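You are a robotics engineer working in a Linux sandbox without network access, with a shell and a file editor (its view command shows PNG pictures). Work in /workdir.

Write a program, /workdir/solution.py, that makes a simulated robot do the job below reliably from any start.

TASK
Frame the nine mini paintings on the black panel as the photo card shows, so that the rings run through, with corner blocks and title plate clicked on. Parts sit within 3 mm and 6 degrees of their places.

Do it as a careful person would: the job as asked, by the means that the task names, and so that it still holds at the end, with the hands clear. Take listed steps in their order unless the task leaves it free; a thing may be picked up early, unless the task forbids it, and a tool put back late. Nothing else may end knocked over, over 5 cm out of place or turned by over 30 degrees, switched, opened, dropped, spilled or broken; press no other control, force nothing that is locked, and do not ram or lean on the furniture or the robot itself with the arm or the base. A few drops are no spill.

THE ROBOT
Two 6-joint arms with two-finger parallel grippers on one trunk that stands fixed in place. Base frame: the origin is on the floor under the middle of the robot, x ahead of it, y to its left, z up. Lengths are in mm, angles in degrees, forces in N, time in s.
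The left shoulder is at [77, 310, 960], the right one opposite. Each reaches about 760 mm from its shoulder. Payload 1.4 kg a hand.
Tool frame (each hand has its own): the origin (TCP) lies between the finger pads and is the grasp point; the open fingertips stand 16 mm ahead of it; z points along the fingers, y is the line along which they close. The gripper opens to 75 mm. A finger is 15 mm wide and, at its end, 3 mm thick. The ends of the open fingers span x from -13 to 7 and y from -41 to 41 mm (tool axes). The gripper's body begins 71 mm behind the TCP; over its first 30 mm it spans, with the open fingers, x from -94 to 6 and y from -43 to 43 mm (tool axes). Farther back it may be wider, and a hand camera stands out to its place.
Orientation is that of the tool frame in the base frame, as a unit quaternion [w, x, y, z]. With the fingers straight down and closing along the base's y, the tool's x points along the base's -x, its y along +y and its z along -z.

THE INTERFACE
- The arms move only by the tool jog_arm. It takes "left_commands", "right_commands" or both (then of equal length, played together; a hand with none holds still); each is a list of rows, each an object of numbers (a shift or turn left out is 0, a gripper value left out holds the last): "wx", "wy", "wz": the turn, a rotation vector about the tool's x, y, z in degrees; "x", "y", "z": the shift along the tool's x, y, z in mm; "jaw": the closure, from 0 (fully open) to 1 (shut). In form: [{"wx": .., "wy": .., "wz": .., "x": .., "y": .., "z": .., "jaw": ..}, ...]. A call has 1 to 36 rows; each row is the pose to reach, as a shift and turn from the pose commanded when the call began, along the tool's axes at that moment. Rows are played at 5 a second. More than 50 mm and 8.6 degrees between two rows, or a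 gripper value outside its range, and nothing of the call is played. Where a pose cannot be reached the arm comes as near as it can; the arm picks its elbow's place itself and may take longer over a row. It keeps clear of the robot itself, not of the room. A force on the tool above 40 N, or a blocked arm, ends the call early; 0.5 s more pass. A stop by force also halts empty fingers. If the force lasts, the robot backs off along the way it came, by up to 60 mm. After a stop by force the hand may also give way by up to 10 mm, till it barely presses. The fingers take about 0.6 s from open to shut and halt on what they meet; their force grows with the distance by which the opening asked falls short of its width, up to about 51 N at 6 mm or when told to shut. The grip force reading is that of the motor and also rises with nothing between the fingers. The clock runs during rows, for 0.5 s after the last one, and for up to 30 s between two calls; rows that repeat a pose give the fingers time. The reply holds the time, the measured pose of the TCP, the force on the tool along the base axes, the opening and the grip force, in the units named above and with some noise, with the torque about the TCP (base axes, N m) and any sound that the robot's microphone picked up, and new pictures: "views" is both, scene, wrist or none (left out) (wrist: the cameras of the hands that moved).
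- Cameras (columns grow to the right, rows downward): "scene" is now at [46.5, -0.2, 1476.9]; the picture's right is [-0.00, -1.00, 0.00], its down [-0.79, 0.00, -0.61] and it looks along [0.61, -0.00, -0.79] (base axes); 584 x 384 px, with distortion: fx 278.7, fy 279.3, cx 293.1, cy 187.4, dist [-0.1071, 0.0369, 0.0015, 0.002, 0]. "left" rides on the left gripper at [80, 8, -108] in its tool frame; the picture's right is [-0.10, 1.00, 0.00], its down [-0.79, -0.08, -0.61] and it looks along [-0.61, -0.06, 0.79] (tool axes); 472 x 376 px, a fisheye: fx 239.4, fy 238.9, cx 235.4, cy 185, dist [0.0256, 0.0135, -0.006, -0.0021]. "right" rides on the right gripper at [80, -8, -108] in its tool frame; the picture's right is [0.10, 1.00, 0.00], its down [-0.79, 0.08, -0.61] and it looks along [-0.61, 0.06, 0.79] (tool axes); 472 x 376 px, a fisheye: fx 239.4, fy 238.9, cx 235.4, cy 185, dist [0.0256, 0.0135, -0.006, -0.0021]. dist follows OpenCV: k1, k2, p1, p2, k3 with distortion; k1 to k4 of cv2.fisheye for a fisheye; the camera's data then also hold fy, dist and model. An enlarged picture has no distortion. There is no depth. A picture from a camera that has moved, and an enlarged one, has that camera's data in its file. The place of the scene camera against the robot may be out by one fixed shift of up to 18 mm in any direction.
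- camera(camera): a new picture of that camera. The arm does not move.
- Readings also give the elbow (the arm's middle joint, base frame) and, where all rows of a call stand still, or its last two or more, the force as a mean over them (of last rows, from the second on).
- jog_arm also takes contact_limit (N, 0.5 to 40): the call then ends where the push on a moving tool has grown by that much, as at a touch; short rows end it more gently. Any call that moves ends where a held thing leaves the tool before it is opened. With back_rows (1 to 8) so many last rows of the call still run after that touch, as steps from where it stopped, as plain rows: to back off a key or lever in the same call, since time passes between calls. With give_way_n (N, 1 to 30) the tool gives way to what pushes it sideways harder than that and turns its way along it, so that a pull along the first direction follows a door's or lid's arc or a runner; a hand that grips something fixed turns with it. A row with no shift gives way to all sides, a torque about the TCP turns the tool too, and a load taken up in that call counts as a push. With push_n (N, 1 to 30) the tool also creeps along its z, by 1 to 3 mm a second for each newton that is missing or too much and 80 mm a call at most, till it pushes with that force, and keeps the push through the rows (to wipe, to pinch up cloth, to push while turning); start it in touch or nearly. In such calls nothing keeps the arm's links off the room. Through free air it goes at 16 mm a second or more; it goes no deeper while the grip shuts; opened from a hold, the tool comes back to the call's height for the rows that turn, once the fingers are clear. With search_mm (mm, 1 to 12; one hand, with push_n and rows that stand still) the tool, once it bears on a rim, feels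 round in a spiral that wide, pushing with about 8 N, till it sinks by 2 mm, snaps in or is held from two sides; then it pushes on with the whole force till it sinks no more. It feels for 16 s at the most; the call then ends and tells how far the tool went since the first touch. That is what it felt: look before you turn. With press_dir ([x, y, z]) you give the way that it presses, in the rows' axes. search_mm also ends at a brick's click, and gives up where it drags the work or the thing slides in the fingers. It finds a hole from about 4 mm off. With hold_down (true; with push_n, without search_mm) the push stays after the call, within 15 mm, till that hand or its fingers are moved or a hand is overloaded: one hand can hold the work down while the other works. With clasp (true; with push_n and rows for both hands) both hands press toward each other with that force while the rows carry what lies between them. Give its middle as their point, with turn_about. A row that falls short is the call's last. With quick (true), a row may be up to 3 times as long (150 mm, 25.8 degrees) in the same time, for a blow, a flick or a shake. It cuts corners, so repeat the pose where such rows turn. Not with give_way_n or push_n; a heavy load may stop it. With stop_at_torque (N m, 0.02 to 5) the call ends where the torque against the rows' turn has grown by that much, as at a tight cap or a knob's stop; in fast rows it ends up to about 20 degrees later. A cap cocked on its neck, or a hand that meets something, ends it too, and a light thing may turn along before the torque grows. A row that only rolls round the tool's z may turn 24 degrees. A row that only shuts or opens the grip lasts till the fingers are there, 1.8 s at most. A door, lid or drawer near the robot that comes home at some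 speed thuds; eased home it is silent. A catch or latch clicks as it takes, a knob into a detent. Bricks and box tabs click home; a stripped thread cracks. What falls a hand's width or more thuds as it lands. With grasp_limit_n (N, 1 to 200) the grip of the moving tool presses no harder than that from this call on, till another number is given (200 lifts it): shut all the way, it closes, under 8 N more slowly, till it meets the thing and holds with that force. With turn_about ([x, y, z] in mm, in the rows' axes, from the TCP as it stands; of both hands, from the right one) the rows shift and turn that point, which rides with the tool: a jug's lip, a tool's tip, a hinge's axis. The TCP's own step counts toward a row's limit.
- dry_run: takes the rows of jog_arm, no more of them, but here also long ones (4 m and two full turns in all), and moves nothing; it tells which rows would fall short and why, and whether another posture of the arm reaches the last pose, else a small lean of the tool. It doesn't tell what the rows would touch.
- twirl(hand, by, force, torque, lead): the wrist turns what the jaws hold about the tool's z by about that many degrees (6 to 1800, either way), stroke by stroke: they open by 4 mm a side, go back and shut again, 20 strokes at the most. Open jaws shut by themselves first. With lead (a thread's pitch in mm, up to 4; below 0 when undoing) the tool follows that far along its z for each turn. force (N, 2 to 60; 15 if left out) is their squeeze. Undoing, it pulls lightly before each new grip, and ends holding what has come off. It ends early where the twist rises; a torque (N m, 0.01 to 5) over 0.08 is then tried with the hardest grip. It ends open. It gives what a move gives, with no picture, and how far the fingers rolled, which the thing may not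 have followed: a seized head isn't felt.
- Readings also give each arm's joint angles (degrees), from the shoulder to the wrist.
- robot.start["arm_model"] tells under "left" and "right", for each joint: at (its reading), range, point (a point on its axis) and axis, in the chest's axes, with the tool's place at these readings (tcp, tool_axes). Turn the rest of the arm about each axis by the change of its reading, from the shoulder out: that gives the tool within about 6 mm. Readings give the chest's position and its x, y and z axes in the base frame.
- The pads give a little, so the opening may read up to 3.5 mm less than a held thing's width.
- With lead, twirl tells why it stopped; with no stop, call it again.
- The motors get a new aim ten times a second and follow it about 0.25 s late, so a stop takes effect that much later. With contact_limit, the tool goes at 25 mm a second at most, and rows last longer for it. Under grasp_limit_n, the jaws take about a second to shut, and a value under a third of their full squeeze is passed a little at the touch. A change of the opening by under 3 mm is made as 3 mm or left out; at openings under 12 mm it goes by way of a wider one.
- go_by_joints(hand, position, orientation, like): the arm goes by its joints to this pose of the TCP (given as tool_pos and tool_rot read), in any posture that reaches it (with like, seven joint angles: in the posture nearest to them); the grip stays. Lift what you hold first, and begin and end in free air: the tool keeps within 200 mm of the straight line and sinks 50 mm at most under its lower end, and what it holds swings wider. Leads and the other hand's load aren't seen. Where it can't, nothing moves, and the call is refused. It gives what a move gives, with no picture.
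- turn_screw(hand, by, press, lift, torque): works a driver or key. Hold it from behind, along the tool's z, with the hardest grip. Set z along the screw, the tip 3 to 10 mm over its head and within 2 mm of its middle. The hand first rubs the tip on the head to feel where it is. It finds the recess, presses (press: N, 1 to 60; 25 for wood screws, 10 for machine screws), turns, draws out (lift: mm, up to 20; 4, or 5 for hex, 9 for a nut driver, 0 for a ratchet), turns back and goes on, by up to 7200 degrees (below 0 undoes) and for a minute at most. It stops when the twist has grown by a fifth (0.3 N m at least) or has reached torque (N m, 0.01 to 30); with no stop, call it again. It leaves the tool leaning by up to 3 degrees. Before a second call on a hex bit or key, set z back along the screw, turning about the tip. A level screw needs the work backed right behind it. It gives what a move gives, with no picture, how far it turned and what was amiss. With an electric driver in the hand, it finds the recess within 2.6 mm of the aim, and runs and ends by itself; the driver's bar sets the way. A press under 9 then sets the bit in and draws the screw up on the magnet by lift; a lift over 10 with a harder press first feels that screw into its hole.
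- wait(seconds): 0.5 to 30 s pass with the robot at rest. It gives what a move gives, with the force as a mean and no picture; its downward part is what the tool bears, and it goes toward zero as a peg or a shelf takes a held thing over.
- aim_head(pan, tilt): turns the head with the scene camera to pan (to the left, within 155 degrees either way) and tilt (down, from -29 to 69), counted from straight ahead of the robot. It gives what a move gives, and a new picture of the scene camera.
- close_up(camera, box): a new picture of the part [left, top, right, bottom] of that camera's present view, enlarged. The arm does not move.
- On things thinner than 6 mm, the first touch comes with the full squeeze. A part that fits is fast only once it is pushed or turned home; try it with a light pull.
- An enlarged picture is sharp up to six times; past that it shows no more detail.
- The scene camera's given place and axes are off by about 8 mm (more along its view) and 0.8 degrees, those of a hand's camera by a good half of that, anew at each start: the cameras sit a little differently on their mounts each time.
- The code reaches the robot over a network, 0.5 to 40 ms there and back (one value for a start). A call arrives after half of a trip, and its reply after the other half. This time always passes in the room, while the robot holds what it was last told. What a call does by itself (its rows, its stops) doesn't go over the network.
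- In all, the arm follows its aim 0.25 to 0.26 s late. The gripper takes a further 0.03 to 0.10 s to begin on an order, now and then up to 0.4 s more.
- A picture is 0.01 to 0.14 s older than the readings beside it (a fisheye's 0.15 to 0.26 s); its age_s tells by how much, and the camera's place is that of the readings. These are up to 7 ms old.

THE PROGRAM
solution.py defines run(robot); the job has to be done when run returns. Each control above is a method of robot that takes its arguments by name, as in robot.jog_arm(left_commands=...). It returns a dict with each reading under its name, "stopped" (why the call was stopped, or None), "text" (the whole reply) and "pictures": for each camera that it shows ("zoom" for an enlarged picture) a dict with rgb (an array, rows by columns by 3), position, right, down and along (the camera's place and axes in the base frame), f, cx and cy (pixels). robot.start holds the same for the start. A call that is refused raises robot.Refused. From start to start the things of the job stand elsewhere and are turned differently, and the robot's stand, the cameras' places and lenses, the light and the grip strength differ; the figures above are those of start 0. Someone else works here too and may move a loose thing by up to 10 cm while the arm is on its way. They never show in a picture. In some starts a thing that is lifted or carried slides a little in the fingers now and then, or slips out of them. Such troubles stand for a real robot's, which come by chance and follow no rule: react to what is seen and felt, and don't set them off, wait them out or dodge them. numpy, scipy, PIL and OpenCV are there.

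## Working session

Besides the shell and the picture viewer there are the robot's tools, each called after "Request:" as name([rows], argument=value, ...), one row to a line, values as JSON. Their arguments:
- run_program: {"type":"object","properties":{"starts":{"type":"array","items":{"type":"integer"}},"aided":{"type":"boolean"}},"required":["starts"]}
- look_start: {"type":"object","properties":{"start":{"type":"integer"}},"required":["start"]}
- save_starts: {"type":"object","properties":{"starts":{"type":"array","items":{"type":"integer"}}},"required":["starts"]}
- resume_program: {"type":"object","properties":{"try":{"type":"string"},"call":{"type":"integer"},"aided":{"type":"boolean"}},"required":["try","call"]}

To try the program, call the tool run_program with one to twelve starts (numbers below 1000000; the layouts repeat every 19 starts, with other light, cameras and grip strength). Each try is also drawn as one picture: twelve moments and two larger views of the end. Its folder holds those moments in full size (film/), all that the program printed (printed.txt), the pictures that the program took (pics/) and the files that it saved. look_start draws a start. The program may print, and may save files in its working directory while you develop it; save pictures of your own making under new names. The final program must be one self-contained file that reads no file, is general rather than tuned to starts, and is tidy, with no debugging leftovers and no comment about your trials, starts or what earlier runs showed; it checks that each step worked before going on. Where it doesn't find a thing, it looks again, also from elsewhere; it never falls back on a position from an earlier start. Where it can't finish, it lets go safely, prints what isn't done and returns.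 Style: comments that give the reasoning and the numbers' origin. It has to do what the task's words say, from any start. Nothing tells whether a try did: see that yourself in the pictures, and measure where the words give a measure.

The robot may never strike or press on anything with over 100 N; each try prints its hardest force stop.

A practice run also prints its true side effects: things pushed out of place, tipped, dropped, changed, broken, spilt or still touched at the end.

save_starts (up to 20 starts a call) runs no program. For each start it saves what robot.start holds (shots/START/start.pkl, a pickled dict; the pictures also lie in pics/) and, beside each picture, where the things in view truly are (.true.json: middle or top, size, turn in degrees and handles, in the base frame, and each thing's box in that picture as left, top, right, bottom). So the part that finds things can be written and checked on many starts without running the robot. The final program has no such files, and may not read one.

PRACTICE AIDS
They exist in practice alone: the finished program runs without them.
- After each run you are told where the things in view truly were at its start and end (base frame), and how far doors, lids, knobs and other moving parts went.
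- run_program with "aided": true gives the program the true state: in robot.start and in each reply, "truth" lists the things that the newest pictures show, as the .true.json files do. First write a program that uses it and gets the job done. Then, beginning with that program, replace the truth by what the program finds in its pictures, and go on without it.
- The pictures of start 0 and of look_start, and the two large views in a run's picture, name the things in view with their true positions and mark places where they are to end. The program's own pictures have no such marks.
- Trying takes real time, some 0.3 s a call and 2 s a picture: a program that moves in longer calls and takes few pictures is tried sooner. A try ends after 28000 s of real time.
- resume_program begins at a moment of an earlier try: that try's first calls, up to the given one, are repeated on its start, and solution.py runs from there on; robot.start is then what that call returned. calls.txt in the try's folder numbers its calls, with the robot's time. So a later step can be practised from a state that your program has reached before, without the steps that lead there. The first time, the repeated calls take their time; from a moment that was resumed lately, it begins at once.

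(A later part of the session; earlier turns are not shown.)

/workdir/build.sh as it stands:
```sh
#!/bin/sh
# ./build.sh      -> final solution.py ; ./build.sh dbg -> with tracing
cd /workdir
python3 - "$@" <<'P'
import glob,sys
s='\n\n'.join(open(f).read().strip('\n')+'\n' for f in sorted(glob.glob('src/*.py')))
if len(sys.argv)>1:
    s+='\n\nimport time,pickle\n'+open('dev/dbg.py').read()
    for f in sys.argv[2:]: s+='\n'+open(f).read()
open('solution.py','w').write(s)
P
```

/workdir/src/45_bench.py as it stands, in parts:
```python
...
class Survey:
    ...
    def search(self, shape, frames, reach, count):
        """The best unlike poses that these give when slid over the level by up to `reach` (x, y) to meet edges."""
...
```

Request:
run_program(starts=[70,52,48])

```text
start 70: the program ran to its end; ended at 871 s after 720 calls; force stops 0; side effects: none; picture: runs/033_start70/film.png
truly, at the start (base frame, mm): backing panel middle [568.0, -10.0, 754.0], turned -90.0 degrees; mini painting middle [326.0, 259.0, 754.0], turned 94.0 degrees; mini painting middle [626.0, 277.0, 757.0], turned -52.0 degrees; mini painting middle [599.0, 173.0, 757.0], turned 141.0 degrees; mini painting middle [357.0, 354.0, 757.0], turned -69.0 degrees; mini painting middle [467.0, 177.0, 757.0], turned 32.0 degrees; mini painting middle [437.0, 511.0, 748.0], turned -43.0 degrees; mini painting middle [536.0, 503.0, 748.0], turned -116.0 degrees; mini painting middle [364.0, 143.0, 756.0], turned -53.0 degrees; mini painting middle [492.0, 276.0, 757.0], turned 92.0 degrees; frame rail middle [533.0, -210.0, 762.0], turned 0.0 degrees; frame rail middle [533.0, -260.0, 762.0], turned 0.0 degrees; frame rail middle [533.0, -310.0, 762.0], turned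 0.0 degrees; frame rail middle [533.0, -360.0, 762.0], turned 0.0 degrees; corner block middle [421.0, -493.0, 755.0], turned 83.0 degrees; corner block middle [727.0, -443.0, 757.0], turned 174.0 degrees
truly, at the end (base frame, mm): backing panel middle [424.0, -14.0, 754.0], turned -90.0 degrees; mini painting middle [504.0, 49.0, 768.0], turned -90.0 degrees; mini painting middle [504.0, -15.0, 768.0], turned -90.0 degrees; mini painting middle [504.0, -78.0, 768.0], turned -90.0 degrees; mini painting middle [441.0, 49.0, 768.0], turned -90.0 degrees; mini painting middle [440.0, -14.0, 768.0], turned -90.0 degrees; mini painting middle [440.0, -78.0, 768.0], turned -91.0 degrees; mini painting middle [377.0, 51.0, 768.0], turned -90.0 degrees; mini painting middle [439.0, 366.0, 757.0], turned 0.0 degrees; mini painting middle [376.0, -78.0, 768.0], turned -90.0 degrees; frame rail middle [441.0, 97.0, 765.0], turned 0.0 degrees; frame rail middle [329.0, -14.0, 765.0], turned 90.0 degrees; frame rail middle [551.0, -14.0, 765.0], turned 90.0 degrees; frame rail middle [440.0, -125.0, 765.0], turned 0.0 degrees; corner block middle [330.0, 98.0, 770.0], turned 179.0 degrees; corner block middle [727.0, -443.0, 757.0], turned 174.0 degrees
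No click from the corner block: it is seated anew.
Looking again: the corner block is fast on the panel after all
Looking again: stopped in row 14 (right hand): the held thing left the tool; the commanded pose is now the measured one
No click from the title plate: it is seated anew.
Looking again: the title plate is fast on the panel after all
Looking again: the painting 3 does not go onto its seat
No click from the corner block: it is seated anew.
Looking again: the corner block is fast on the panel after all
stopped test

start 52: the program ran to its end; ended at 394 s after 326 calls; force stops 0; side effects: none; picture: runs/033_start52/film.png
truly, at the start (base frame, mm): backing panel middle [518.0, -10.0, 754.0], turned -90.0 degrees; mini painting middle [727.0, 261.0, 748.0], turned -62.0 degrees; mini painting middle [313.0, 372.0, 757.0], turned -64.0 degrees; mini painting middle [307.0, 474.0, 748.0], turned 8.0 degrees; mini painting middle [547.0, 160.0, 755.0], turned 92.0 degrees; mini painting middle [295.0, 41.0, 748.0], turned -98.0 degrees; mini painting middle [359.0, 179.0, 757.0], turned -155.0 degrees; mini painting middle [536.0, 503.0, 748.0], turned 120.0 degrees; mini painting middle [420.0, 497.0, 748.0], turned 79.0 degrees; mini painting middle [451.0, 241.0, 757.0], turned 48.0 degrees; frame rail middle [291.0, -112.0, 758.0], turned -84.0 degrees; frame rail middle [452.0, -167.0, 753.0], turned 0.0 degrees; frame rail middle [483.0, -310.0, 762.0], turned 0.0 degrees; frame rail middle [483.0, -360.0, 762.0], turned 0.0 degrees; corner block middle [304.0, -487.0, 757.0], turned -61.0 degrees; corner block middle [656.0, -184.0, 757.0], turned 142.0 degrees
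truly, at the end (base frame, mm): backing panel middle [519.0, -10.0, 754.0], turned -90.0 degrees; mini painting middle [727.0, 261.0, 748.0], turned -62.0 degrees; mini painting middle [313.0, 372.0, 757.0], turned -64.0 degrees; mini painting middle [307.0, 474.0, 748.0], turned 8.0 degrees; mini painting middle [547.0, 160.0, 755.0], turned 92.0 degrees; mini painting middle [295.0, 41.0, 748.0], turned -98.0 degrees; mini painting middle [359.0, 179.0, 757.0], turned -155.0 degrees; mini painting middle [536.0, 503.0, 748.0], turned 120.0 degrees; mini painting middle [420.0, 497.0, 748.0], turned 79.0 degrees; mini painting middle [451.0, 241.0, 757.0], turned 48.0 degrees; frame rail middle [535.0, -121.0, 765.0], turned 180.0 degrees; frame rail middle [452.0, -167.0, 753.0], turned 0.0 degrees; frame rail middle [535.0, 101.0, 765.0], turned 0.0 degrees; frame rail middle [424.0, -10.0, 765.0], turned 90.0 degrees; corner block middle [424.0, -121.0, 770.0], turned 90.0 degrees; corner block middle [656.0, -184.0, 757.0], turned 142.0 degrees
No click from the corner block: it is seated anew.
Looking again: the corner block is fast on the panel after all
No click from the corner block: it is seated anew.
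Looking again: the corner block is fast on the panel after all
No click from the title plate: it is seated anew.
Looking again: the title plate is fast on the panel after all
stopped test

start 48: the program ran to its end; ended at 338 s after 302 calls; force stops 0; side effects: none; picture: runs/033_start48/film.png
truly, at the start (base frame, mm): backing panel middle [518.0, -110.0, 754.0], turned -90.0 degrees; mini painting middle [493.0, 133.0, 757.0], turned -58.0 degrees; mini painting middle [398.0, 369.0, 753.0], turned -9.0 degrees; mini painting middle [642.0, 82.0, 748.0], turned -16.0 degrees; mini painting middle [641.0, 373.0, 748.0], turned 122.0 degrees; mini painting middle [299.0, 269.0, 757.0], turned 8.0 degrees; mini painting middle [302.0, 176.0, 757.0], turned -66.0 degrees; mini painting middle [333.0, -210.0, 748.0], turned 87.0 degrees; mini painting middle [356.0, 98.0, 757.0], turned 165.0 degrees; mini painting middle [415.0, 220.0, 757.0], turned -63.0 degrees; frame rail middle [469.0, -292.0, 762.0], turned 2.0 degrees; frame rail middle [634.0, -353.0, 753.0], turned -103.0 degrees; frame rail middle [472.0, -392.0, 762.0], turned 2.0 degrees; frame rail middle [474.0, -442.0, 762.0], turned 2.0 degrees; corner block middle [346.0, -615.0, 757.0], turned 113.0 degrees; corner block middle [386.0, -532.0, 766.0], turned 43.0 degrees
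truly, at the end (base frame, mm): backing panel middle [516.0, -110.0, 754.0], turned -90.0 degrees; mini painting middle [493.0, 133.0, 757.0], turned -58.0 degrees; mini painting middle [398.0, 369.0, 753.0], turned -9.0 degrees; mini painting middle [642.0, 82.0, 748.0], turned -16.0 degrees; mini painting middle [641.0, 373.0, 748.0], turned 122.0 degrees; mini painting middle [299.0, 269.0, 757.0], turned 8.0 degrees; mini painting middle [302.0, 176.0, 757.0], turned -66.0 degrees; mini painting middle [333.0, -210.0, 748.0], turned 87.0 degrees; mini painting middle [356.0, 98.0, 757.0], turned 165.0 degrees; mini painting middle [415.0, 220.0, 757.0], turned -63.0 degrees; frame rail middle [532.0, 1.0, 765.0], turned 0.0 degrees; frame rail middle [634.0, -353.0, 753.0], turned -103.0 degrees; frame rail middle [532.0, -221.0, 765.0], turned 0.0 degrees; frame rail middle [421.0, -110.0, 765.0], turned 90.0 degrees; corner block middle [346.0, -615.0, 757.0], turned 113.0 degrees; corner block middle [422.0, -221.0, 770.0], turned 180.0 degrees
No click from the title plate: it is seated anew.
Looking again: the title plate is fast on the panel after all
No click from the corner block: it is seated anew.
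Looking again: the corner block is fast on the panel after all
No click from the corner block: it is seated anew.
Looking again: the corner block is fast on the panel after all
stopped test
```

```bash
cd /workdir && grep -h -A3 "PULL" runs/033*/trace.txt | grep -v "^--" | grep -E "PULL|survey" | cut -c1-150; grep -n -B30 "does not go onto" runs/033_start70/trace.txt | grep -E "STEP|seat \[|lower|TROUBLE" | cut -c1-150
```

```text
  91   106   PULL title plate F [-0.4  0.  -4.5] 0.40 0.82
  98   112 survey 18 new [] panel [ 537.9 -114.7  772.1] -90.3 edge [ 255.7 -112.3  760.5]
 207   232   PULL corner block F [ 0.6  0.5 -6. ] 0.37 0.76
 214   235 survey 18 new [] panel [ 537.9 -114.9  772.1] -90.3 edge [ 255.7 -112.3  760.5]
 295   332   PULL corner block F [ 0.3  0.1 -6.8] 0.39 0.62
 302   338 survey 18 new [] panel [ 538.2 -114.8  772.1] -90.4 edge [ 255.7 -112.3  760.5]
 150   168   PULL corner block F [ 0.5  0.  -6.3] 0.44 0.78
 157   172 survey 18 new ['title plate', 'rail'] panel [552.  -10.5 751.1] -90.4 edge [266.5  -7.7 739.5]
 237   273   PULL corner block F [-0.2 -1.1 -6. ] 0.45 0.56
 244   277 survey 18 new ['title plate'] panel [552.2 -10.2 751.1] -90.5 edge [266.5  -7.7 739.5]
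 319   388   PULL title plate F [ 2.  -0.7 -5.7] 0.39 0.85
 326   394 survey 18 new [] panel [552.4 -10.3 751.1] -90.5 edge [266.5  -7.7 739.5]
 129   150   PULL corner block F [ 2.   1.5 -6.5] 0.42 0.80
 136   154 survey 18 new [] panel [582.2  -9.8 761.3] -89.4 edge [296.4 -11.8 749.7]
 204   244   PULL title plate F [ 1.   1.1 -7. ] 0.51 0.77
 211   249 survey 18 new [] panel [581.9 -10.2 761.3] -89.2 edge [296.4 -11.8 749.7]
 713   867   PULL corner block F [-0.5 -0.6 -6. ] 0.82 0.58
 720   871 survey 18 new [] panel [437.2 -14.3 761.4] -90.0 edge [296.4 -11.8 749.7]
386- 580   697    seat [ 0.4  5.2  8.4 -1.3  0.3 -0.6] zmax 8.8
389- 583   699    seat [ 0.7  3.1  8.3 -1.6  0.2 -0.1] zmax 8.8
393- 586   703   lower short 9.0 F [-2.1 -1.   2.1]
396- 588   704    seat [-1.   8.5  7.6 -4.  -0.4  0.1] zmax 8.8
399- 592   708    seat [-0.2  4.6 11.3 -0.3  0.6  0.1] zmax 11.5
402- 594   711   lower short 9.6 F [-0.1 -0.8  0.1]
405- 596   712    seat [-1.7  8.8  8.3  0.3  0.3 -0.1] zmax 8.5
408- 600   715    seat [ 1.1  3.2 11.6 -0.5 -0.1  0.2] zmax 11.8
412- 603   719   lower short 10.4 F [ 0.8 -0.2  0.1]
415- 605   720    seat [ 0.3  5.3  7.4 -0.2 -0.  -0.2] zmax 7.5
416: 606   722 TROUBLE the painting 3 does not go onto its seat
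```

```bash
cd /workdir && for r in 033_start70 032_start71 031_start62; do echo == $r; n=$(grep -n "does not go onto" runs/$r/trace.txt | head -1 | cut -d: -f1); head -$n runs/$r/trace.txt | tac | sed '/STEP/q' | tac | grep -E "STEP|seat \[|lower|TROUBLE|load" | cut -c1-130; done
```

```text
== 033_start70
 527   642 STEP painting 3 [400.  190.  758.7] right cost 5.6 lean 30 seat 2 [64.  64.   7.5] real 804
 535   658   lower short 0.4 F [ 0.3 -0.4  0.2]
 539   662   load s0.86 n166/9 [-1.1  0.1 -0.5 -0.1 -0.6  0.3] w 49.7
 542   666   load s0.88 n78/9 [ 1.4 -0.4 -2.1 -0.   1.  -0.1] w 49.7
 542   666    seat [-1.9 -3.1 41.4 -0.7 -0.2  0.7] zmax 41.7
 545   669   load s0.77 n71/9 [-0. -0. -0.  0.  0. -0.] w 49.7
 545   669    seat [ 0.4 -1.4  9.6 -0.3  0.1 -0.4] zmax 9.7
 548   671   load s0.77 n71/9 [-0. -0. -0.  0.  0. -0.] w 49.7
 548   671    seat [ 0.4 -0.6 10.2 -0.2  0.1 -0.3] zmax 10.3
 550   674   lower short 5.2 F [-1.2 -1.   6.2]
 552   675   load s0.85 n66/9 [-0.7  0.2 -2.3  0.   5.7  0. ] w 49.7
 552   675    seat [-0.1  2.   7.8 -5.1  0.1 -0.1] zmax 9.3
 556   678   load s0.94 n66/9 [ 1.9  0.   1.1  0.   5.  -0. ] w 49.7
 556   678    seat [ 0.4 -1.8  6.3 -5.7 -0.  -0.1] zmax 8.0
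 559   680   load s0.79 n66/9 [ 0. -0.  0.  0. -0.  0.] w 49.7
 559   680    seat [ 0.3 -1.4 10.7 -0.2  0.1 -0. ] zmax 10.7
 562   682   load s0.78 n65/9 [-0.2  0.   0.4  0.   0.5  0. ] w 49.7
 562   682    seat [-0.2 -0.1 11.3 -0.5  0.1 -0. ] zmax 11.5
 565   687   lower short 4.7 F [-1.4 -0.3  2.2]
 567   688   load s0.91 n41/9 [-1.2  0.  -1.9  0.   1.4 -0. ] w 49.7
 567   688    seat [-0.2  0.2  4.8 -1.2 -0.1  0.2] zmax 5.2
 571   691   load s0.73 n62/9 [ 0.2 -0.2 -0.7 -0.  -0.8  0. ] w 49.7
 571   691    seat [-1.2  2.4 12.1  0.8  0.5  0.1] zmax 12.5
 574   693   load s0.77 n61/9 [ 0.1 -0.3 -1.  -0.  -1.  -0. ] w 49.7
 574   693    seat [-1.4  3.2 12.4  1.5  0.2  0.1] zmax 12.8
 577   695   load s0.91 n61/9 [ 1.6  0.1  1.3 -0.   4.6  0. ] w 49.7
 577   695    seat [-0.4  3.3 10.2 -4.6  0.   0.1] zmax 11.6
 580   697   load s0.88 n43/9 [0.3 0.2 0.5 0.  1.1 0. ] w 49.7
 580   697    seat [ 0.4  5.2  8.4 -1.3  0.3 -0.6] zmax 8.8
 583   699   load s0.91 n42/9 [ 0.3  0.1  0.3  0.   1.  -0. ] w 49.7
 583   699    seat [ 0.7  3.1  8.3 -1.6  0.2 -0.1] zmax 8.8
 586   703   lower short 9.0 F [-2.1 -1.   2.1]
 588   704   load s0.78 n38/9 [ 0.7  0.  -1.2  0.   3.8 -0. ] w 49.7
 588   704    seat [-1.   8.5  7.6 -4.  -0.4  0.1] zmax 8.8
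 592   708   load s0.89 n42/2 [-0.  0. -0.  0.  0. -0.] w 49.7
 592   708    seat [-0.2  4.6 11.3 -0.3  0.6  0.1] zmax 11.5
 594   711   lower short 9.6 F [-0.1 -0.8  0.1]
 596   712   load s0.81 n20/9 [-0.5 -0.  -0.3 -0.   0.6  0. ] w 49.7
 596   712    seat [-1.7  8.8  8.3  0.3  0.3 -0.1] zmax 8.5
 600   715   load s0.75 n25/9 [ 0.  0. -0.  0. -0.  0.] w 49.7
 600   715    seat [ 1.1  3.2 11.6 -0.5 -0.1  0.2] zmax 11.8
 603   719   lower short 10.4 F [ 0.8 -0.2  0.1]
 605   720   load s0.87 n21/9 [ 0.4 -0.   0.5  0.   0.3 -0. ] w 49.7
 605   720    seat [ 0.3  5.3  7.4 -0.2 -0.  -0.2] zmax 7.5
 606   722 TROUBLE the painting 3 does not go onto its seat
== 032_start71
 750   896 STEP painting 1 [653.4 245.2 732.6] left cost 8.5 lean 35 seat 0 [-64.   64.    7.5] real 1279
 763   916   lower short -1.2 F [ 0.9 -1.1  0.2]
 767   920   load s0.92 n166/9 [ 0.   0.  -0.9  0.2 -0.5 -0.1] w 49.5
 770   924   load s0.83 n78/2 [ 0. -0.  0.  0. -0.  0.] w 49.5
 770   924    seat [-2.  -1.9 44.6  0.4  0.4 -0.4] zmax 44.8
 773   926   load s0.76 n70/9 [ 0.  0.  0.  0.  0. -0.] w 49.5
 773   926    seat [-0.4 -1.6 11.3  0.  -0.1 -0.3] zmax 11.3
 776   929   load s0.81 n69/2 [ 0. -0. -0.  0.  0. -0.] w 49.5
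 776   929    seat [ 0.7  1.6 12.2  0.4 -0.1 -0.2] zmax 12.3
 779   930   load s0.81 n69/2 [ 0. -0.  0.  0.  0. -0.] w 49.5
 779   930    seat [ 0.7  1.  11.8  0.1 -0.  -0.3] zmax 11.9
 782   932   load s0.80 n70/9 [ 0.  0. -0.  0.  0. -0.] w 49.5
 782   932    seat [ 0.4  0.2 12.  -0.3  0.1  0.2] zmax 12.1
 784   935   lower short 7.8 F [-0.2 -0.3  1.8]
 786   936   load s0.93 n49/9 [ 0.8 -0.  -0.2  0.   2.3  0. ] w 49.5
 786   936    seat [-0.2 -0.8  5.9 -2.4  0.3  0.3] zmax 6.6
 790   940   load s0.87 n67/9 [-0.2 -0.  -0.8  0.  -1.4 -0.1] w 49.5
 790   940    seat [ 0.3  3.3 11.6  1.3 -0.7 -0.2] zmax 12.2
 793   944   lower short 11.1 F [0.3 0.  0.3]
 795   945   load s0.84 n66/9 [ 0.7  0.   0.4  0.   3.8 -0. ] w 49.5
 795   945    seat [ 0.6  2.8  7.5 -3.6  0.1 -0.4] zmax 8.6
 799   949   load s0.82 n68/9 [ 0.1  0.1 -0.4  0.  -1.9  0. ] w 49.5
 799   949    seat [ 0.5  0.6  9.2  1.6 -0.1  0.1] zmax 9.7
 801   951   lower short 8.6 F [-0.8 -0.2  0.4]
 803   952   load s0.92 n68/9 [-0.  -0.1  0.2  0.   2.5 -0.1] w 49.5
 803   952    seat [ 0.5  0.1  7.  -2.7  0.4  0.1] zmax 7.9
 807   956   load s0.90 n66/2 [-0.1  0.  -0.5  0.  -0.9 -0. ] w 49.5
 807   956    seat [ 0.2  2.2 10.6  0.7 -1.1  0. ] zmax 11.2
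 810   958   load s0.89 n66/2 [-0.  0. -0.  0. -0.  0.] w 49.5
 810   958    seat [-0.1  3.  11.6  0.1 -0.5  0.1] zmax 11.8
 813   960   load s0.87 n66/2 [-0.  0. -0.  0. -0. -0.] w 49.5
 813   960    seat [ 0.2  1.9 11.8  0.2 -0.2  0.1] zmax 11.9
 816   962   load s0.87 n66/2 [-0.  0. -0.  0. -0.  0.] w 49.5
 816   962    seat [ 0.2  1.9 11.8  0.1 -0.3  0.1] zmax 11.9
 819   964   load s0.87 n67/2 [-0.  0. -0.  0. -0. -0.] w 49.5
 819   964    seat [-1.3  1.  10.5 -0.1  0.3 -0.4] zmax 10.7
 822   968   lower short 8.7 F [ 0.3 -0.8 -0.3]
 824   969   load s0.93 n47/9 [-0.5 -0.  -0.4 -0.1  1.2  0. ] w 49.5
 824   969    seat [-0.7 -0.8  5.9 -1.3 -0.2  0.4] zmax 6.3
 828   972   load s0.90 n66/9 [ 1.   0.  -0.1 -0.   1.4  0.1] w 49.5
 828   972    seat [-0.4  1.9 11.8 -1.2 -0.5  0.1] zmax 12.3
 830   975   lower short 10.0 F [-0.4  1.1 -0.7]
 832   976   load s0.84 n46/9 [-0.3  0.  -0.2 -0.   0.6  0. ] w 49.5
 832   976    seat [-0.1  0.3  7.4 -0.5  0.1 -0. ] zmax 7.6
 833   978 TROUBLE the painting 1 does not go onto its seat
== 031_start62
 529   627 STEP painting 4 [586.1 494.8 749.6] left cost 4.2 lean 25 seat 3 [-64.    0.    7.5] real 850
 536   637   lower short -0.9 F [-2.2 -1.2  0.6]
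 540   642   load s0.83 n166/9 [-0.3 -0.  -0.7 -0.1 -0.1 -0. ] w 49.6
 543   647   load s0.90 n83/2 [ 0.  0.  0. -0. -0.  0.] w 49.4
 543   647    seat [ 0.4  3.  38.8 -0.2  0.2  0.3] zmax 38.9
 546   650   load s0.87 n77/2 [ 0. -0.  0. -0. -0.  0.] w 49.4
 546   650    seat [-0.2 -1.6 10.3  0.1 -0.1  0.1] zmax 10.4
 549   652   load s0.87 n77/2 [ 0. -0.  0. -0. -0.  0.] w 49.4
 549   652    seat [ 1.2 -0.2 10.   0.2 -0.3 -0.2] zmax 10.1
 552   654   load s0.85 n77/2 [ 0. -0.  0. -0. -0.  0.] w 49.4
 552   654    seat [ 0.9 -0.9 10.  -0.  -0.3 -0.2] zmax 10.1
 555   656   load s0.86 n77/2 [ 0.  0. -0. -0. -0.  0.] w 49.4
 555   656    seat [-1.5  0.1 13.   0.1  0.4 -0.2] zmax 13.1
 558   658   load s0.83 n77/2 [ 0. -0.  0. -0. -0.  0.] w 49.4
 558   658    seat [-1.2  0.5 12.7  0.2  0.5 -0.1] zmax 12.9
 560   661   lower short 8.9 F [0.9 0.5 0.8]
 562   662   load s0.96 n56/2 [ 0.6 -0.  -0.5 -0.   0.7  0.1] w 49.4
 562   662    seat [-2.   0.   8.3 -0.4  0.9  0.4] zmax 8.7
 566   666   load s0.84 n75/2 [-0.  0. -0. -0.  0.  0.] w 49.4
 566   666    seat [ 2.   0.1 12.9  0.3  0.1 -0.1] zmax 13.0
 569   668   load s0.81 n75/2 [-0.  0. -0. -0.  0.  0.] w 49.4
 569   668    seat [ 1.9 -0.1 12.5  0.3  0.1 -0.1] zmax 12.6
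 572   670   load s0.83 n75/2 [-0. -0. -0. -0.  0.  0.] w 49.4
 572   670    seat [ 1.7 -0.2 12.3  0.3  0.1 -0.1] zmax 12.4
 575   672   load s0.81 n75/2 [-0.  0. -0. -0.  0.  0.] w 49.4
 575   672    seat [ 1.5 -0.8 11.2 -0.2 -0.3 -0.1] zmax 11.3
 578   674   load s0.78 n76/9 [-0.  0. -0. -0.  0.  0.] w 49.4
 578   674    seat [ 0.9  0.2 11.1 -0.2 -0.3 -0.1] zmax 11.2
 581   678   lower short 6.7 F [ 1.6  0.5 -0.5]
 583   679   load s0.95 n55/9 [ 0.4  0.  -0.6 -0.1  2.4  0.1] w 49.4
 583   679    seat [-0.3  0.2  4.2  0.1  2.2  0. ] zmax 4.9
 587   683   load s0.81 n73/2 [-0.  0. -0. -0.  0.  0.] w 49.4
 587   683    seat [ 1.8 -1.3 13.8  0.2  0.8 -0.3] zmax 14.1
 590   685   load s0.82 n73/2 [-0.  0. -0. -0.  0.  0.] w 49.4
 590   685    seat [ 1.8 -0.6 11.9  0.3  0.4 -0.2] zmax 12.1
 593   689   lower short 9.6 F [ 0.8 -0.7  1.7]
 595   690   load s0.87 n70/9 [ 0.3 -0.  -1.6 -0.   7.   0. ] w 49.4
 595   690    seat [ 4.8  0.2  6.8 -0.1  5.9  0.1] zmax 8.5
 599   693   load s0.82 n69/9 [ 0.7  0.   0.2 -0.   1.8  0. ] w 49.4
 599   693    seat [ 0.6 -0.3 11.4 -0.1  1.9 -0. ] zmax 11.9
 602   695   load s0.88 n48/2 [0. 0. 0. 0. 0. 0.] w 49.4
 602   695    seat [ 2.6 -0.1 10.5  0.2  0.5 -0. ] zmax 10.7
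 605   699   lower short 7.0 F [ 1.4 -0.8  0.3]
 607   700   load s0.88 n46/9 [ 0.7  0.  -0.8  0.   4.6 -0. ] w 49.6
 607   700    seat [ 0.3  0.3  3.8 -0.1  4.8 -0. ] zmax 5.2
 611   704   load s0.91 n48/2 [-0.  0. -0.  0. -0.  0.] w 49.6
 611   704    seat [ 3.3 -0.1 11.8  0.3  0.4 -0.2] zmax 12.0
 613   707   lower short 10.3 F [1.8 0.  0.7]
 615   708   load s0.90 n44/9 [ 0.5  0.  -0.9  0.   2.5 -0. ] w 49.6
 615   708    seat [ 3.1  0.4  7.9 -0.2  1.6 -0. ] zmax 8.4
 616   710 TROUBLE the painting 4 does not go onto its seat
```

```bash
cd /workdir && python3 - <<'P'
import glob,re,collections
import numpy as np
rows=collections.defaultdict(list)
for d in sorted(glob.glob('runs/02[2-9]*')+glob.glob('runs/03[0-3]*')):
    try: T=open(d+'/trace.txt').read().split('\n')
    except: continue
    cur=None
    for l in T:
        m=re.search(r'STEP (painting|rail|corner|title).* (left|right) cost ([\d.]+) lean (-?\d+) seat (\w+)',l)
        if m:
            cur=None
            if m[5]!='None': cur=dict(run=d[5:],kind=m[1],cost=float(m[3]),lean=int(m[4]),seat=m[5],z=[],low=False,end='?'); rows[m[1]].append(cur)
            seen=False
        if not cur: continue
        if 'seat [' in l and 'STEP' not in l:
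            seen=True
            if cur['low']: cur['z'].append(float(l.split('zmax')[1])); cur['low']=False
        if 'lower short' in l and seen: cur['low']=True
        if 'SITS' in l and cur['end']=='?': cur['end']='T' if ' True ' in l else 'F'
        if 'TROUBLE' in l and cur['end']=='?': cur['end']='X'; cur=None
for k,R in rows.items():
    R=[r for r in R if r['z']]
    print(k,len(R))
    for lo,hi in((-30,-1),(0,5),(10,15),(20,20),(25,25),(30,35)):
        S=[r for r in R if lo<=r['lean']<=hi]
        if S: print('  lean',lo,hi,'n',len(S),'first-try ok',sum(len(r['z'])==1 and r['end']=='T' for r in S),'fail',sum(r['end']!='T' for r in S))
    if k=='painting':
        for r in R:
            if len(r['z'])>1 or r['end']!='T' or r['z'][0]>4: print('    ',r['run'],r['cost'],r['lean'],r['seat'],r['z'],r['end'])
P
```

```text
title 26
  lean -30 -1 n 2 first-try ok 1 fail 1
  lean 0 5 n 19 first-try ok 16 fail 0
  lean 10 15 n 2 first-try ok 0 fail 0
  lean 25 25 n 3 first-try ok 2 fail 0
rail 83
  lean -30 -1 n 5 first-try ok 5 fail 0
  lean 0 5 n 26 first-try ok 24 fail 0
  lean 10 15 n 22 first-try ok 21 fail 0
  lean 20 20 n 12 first-try ok 11 fail 0
  lean 25 25 n 8 first-try ok 8 fail 0
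  lean 30 35 n 10 first-try ok 10 fail 0
corner 73
  lean -30 -1 n 23 first-try ok 21 fail 0
  lean 0 5 n 37 first-try ok 36 fail 1
  lean 10 15 n 4 first-try ok 4 fail 0
  lean 20 20 n 7 first-try ok 6 fail 0
  lean 25 25 n 2 first-try ok 2 fail 0
painting 148
  lean -30 -1 n 8 first-try ok 8 fail 0
  lean 0 5 n 69 first-try ok 69 fail 0
  lean 10 15 n 35 first-try ok 35 fail 0
  lean 20 20 n 8 first-try ok 8 fail 0
  lean 25 25 n 19 first-try ok 16 fail 2
  lean 30 35 n 9 first-try ok 7 fail 2
     031_start62 4.2 25 3 [8.7, 4.9, 8.5, 5.2, 8.4] X
     031_start76 4.4 25 5 [7.0, 11.6, 2.6] T
     032_start66 5.1 25 3 [9.7] X
     032_start71 8.5 35 0 [6.6, 8.6, 7.9, 6.3, 7.6] X
     033_start70 5.6 30 2 [9.3, 5.2, 8.8, 8.5, 7.5] X
```

```bash
cd /workdir && ./build.sh dbg && python3 dev/replay2.py 025_start54
```

```text
025_start54 diverged 129 257
```

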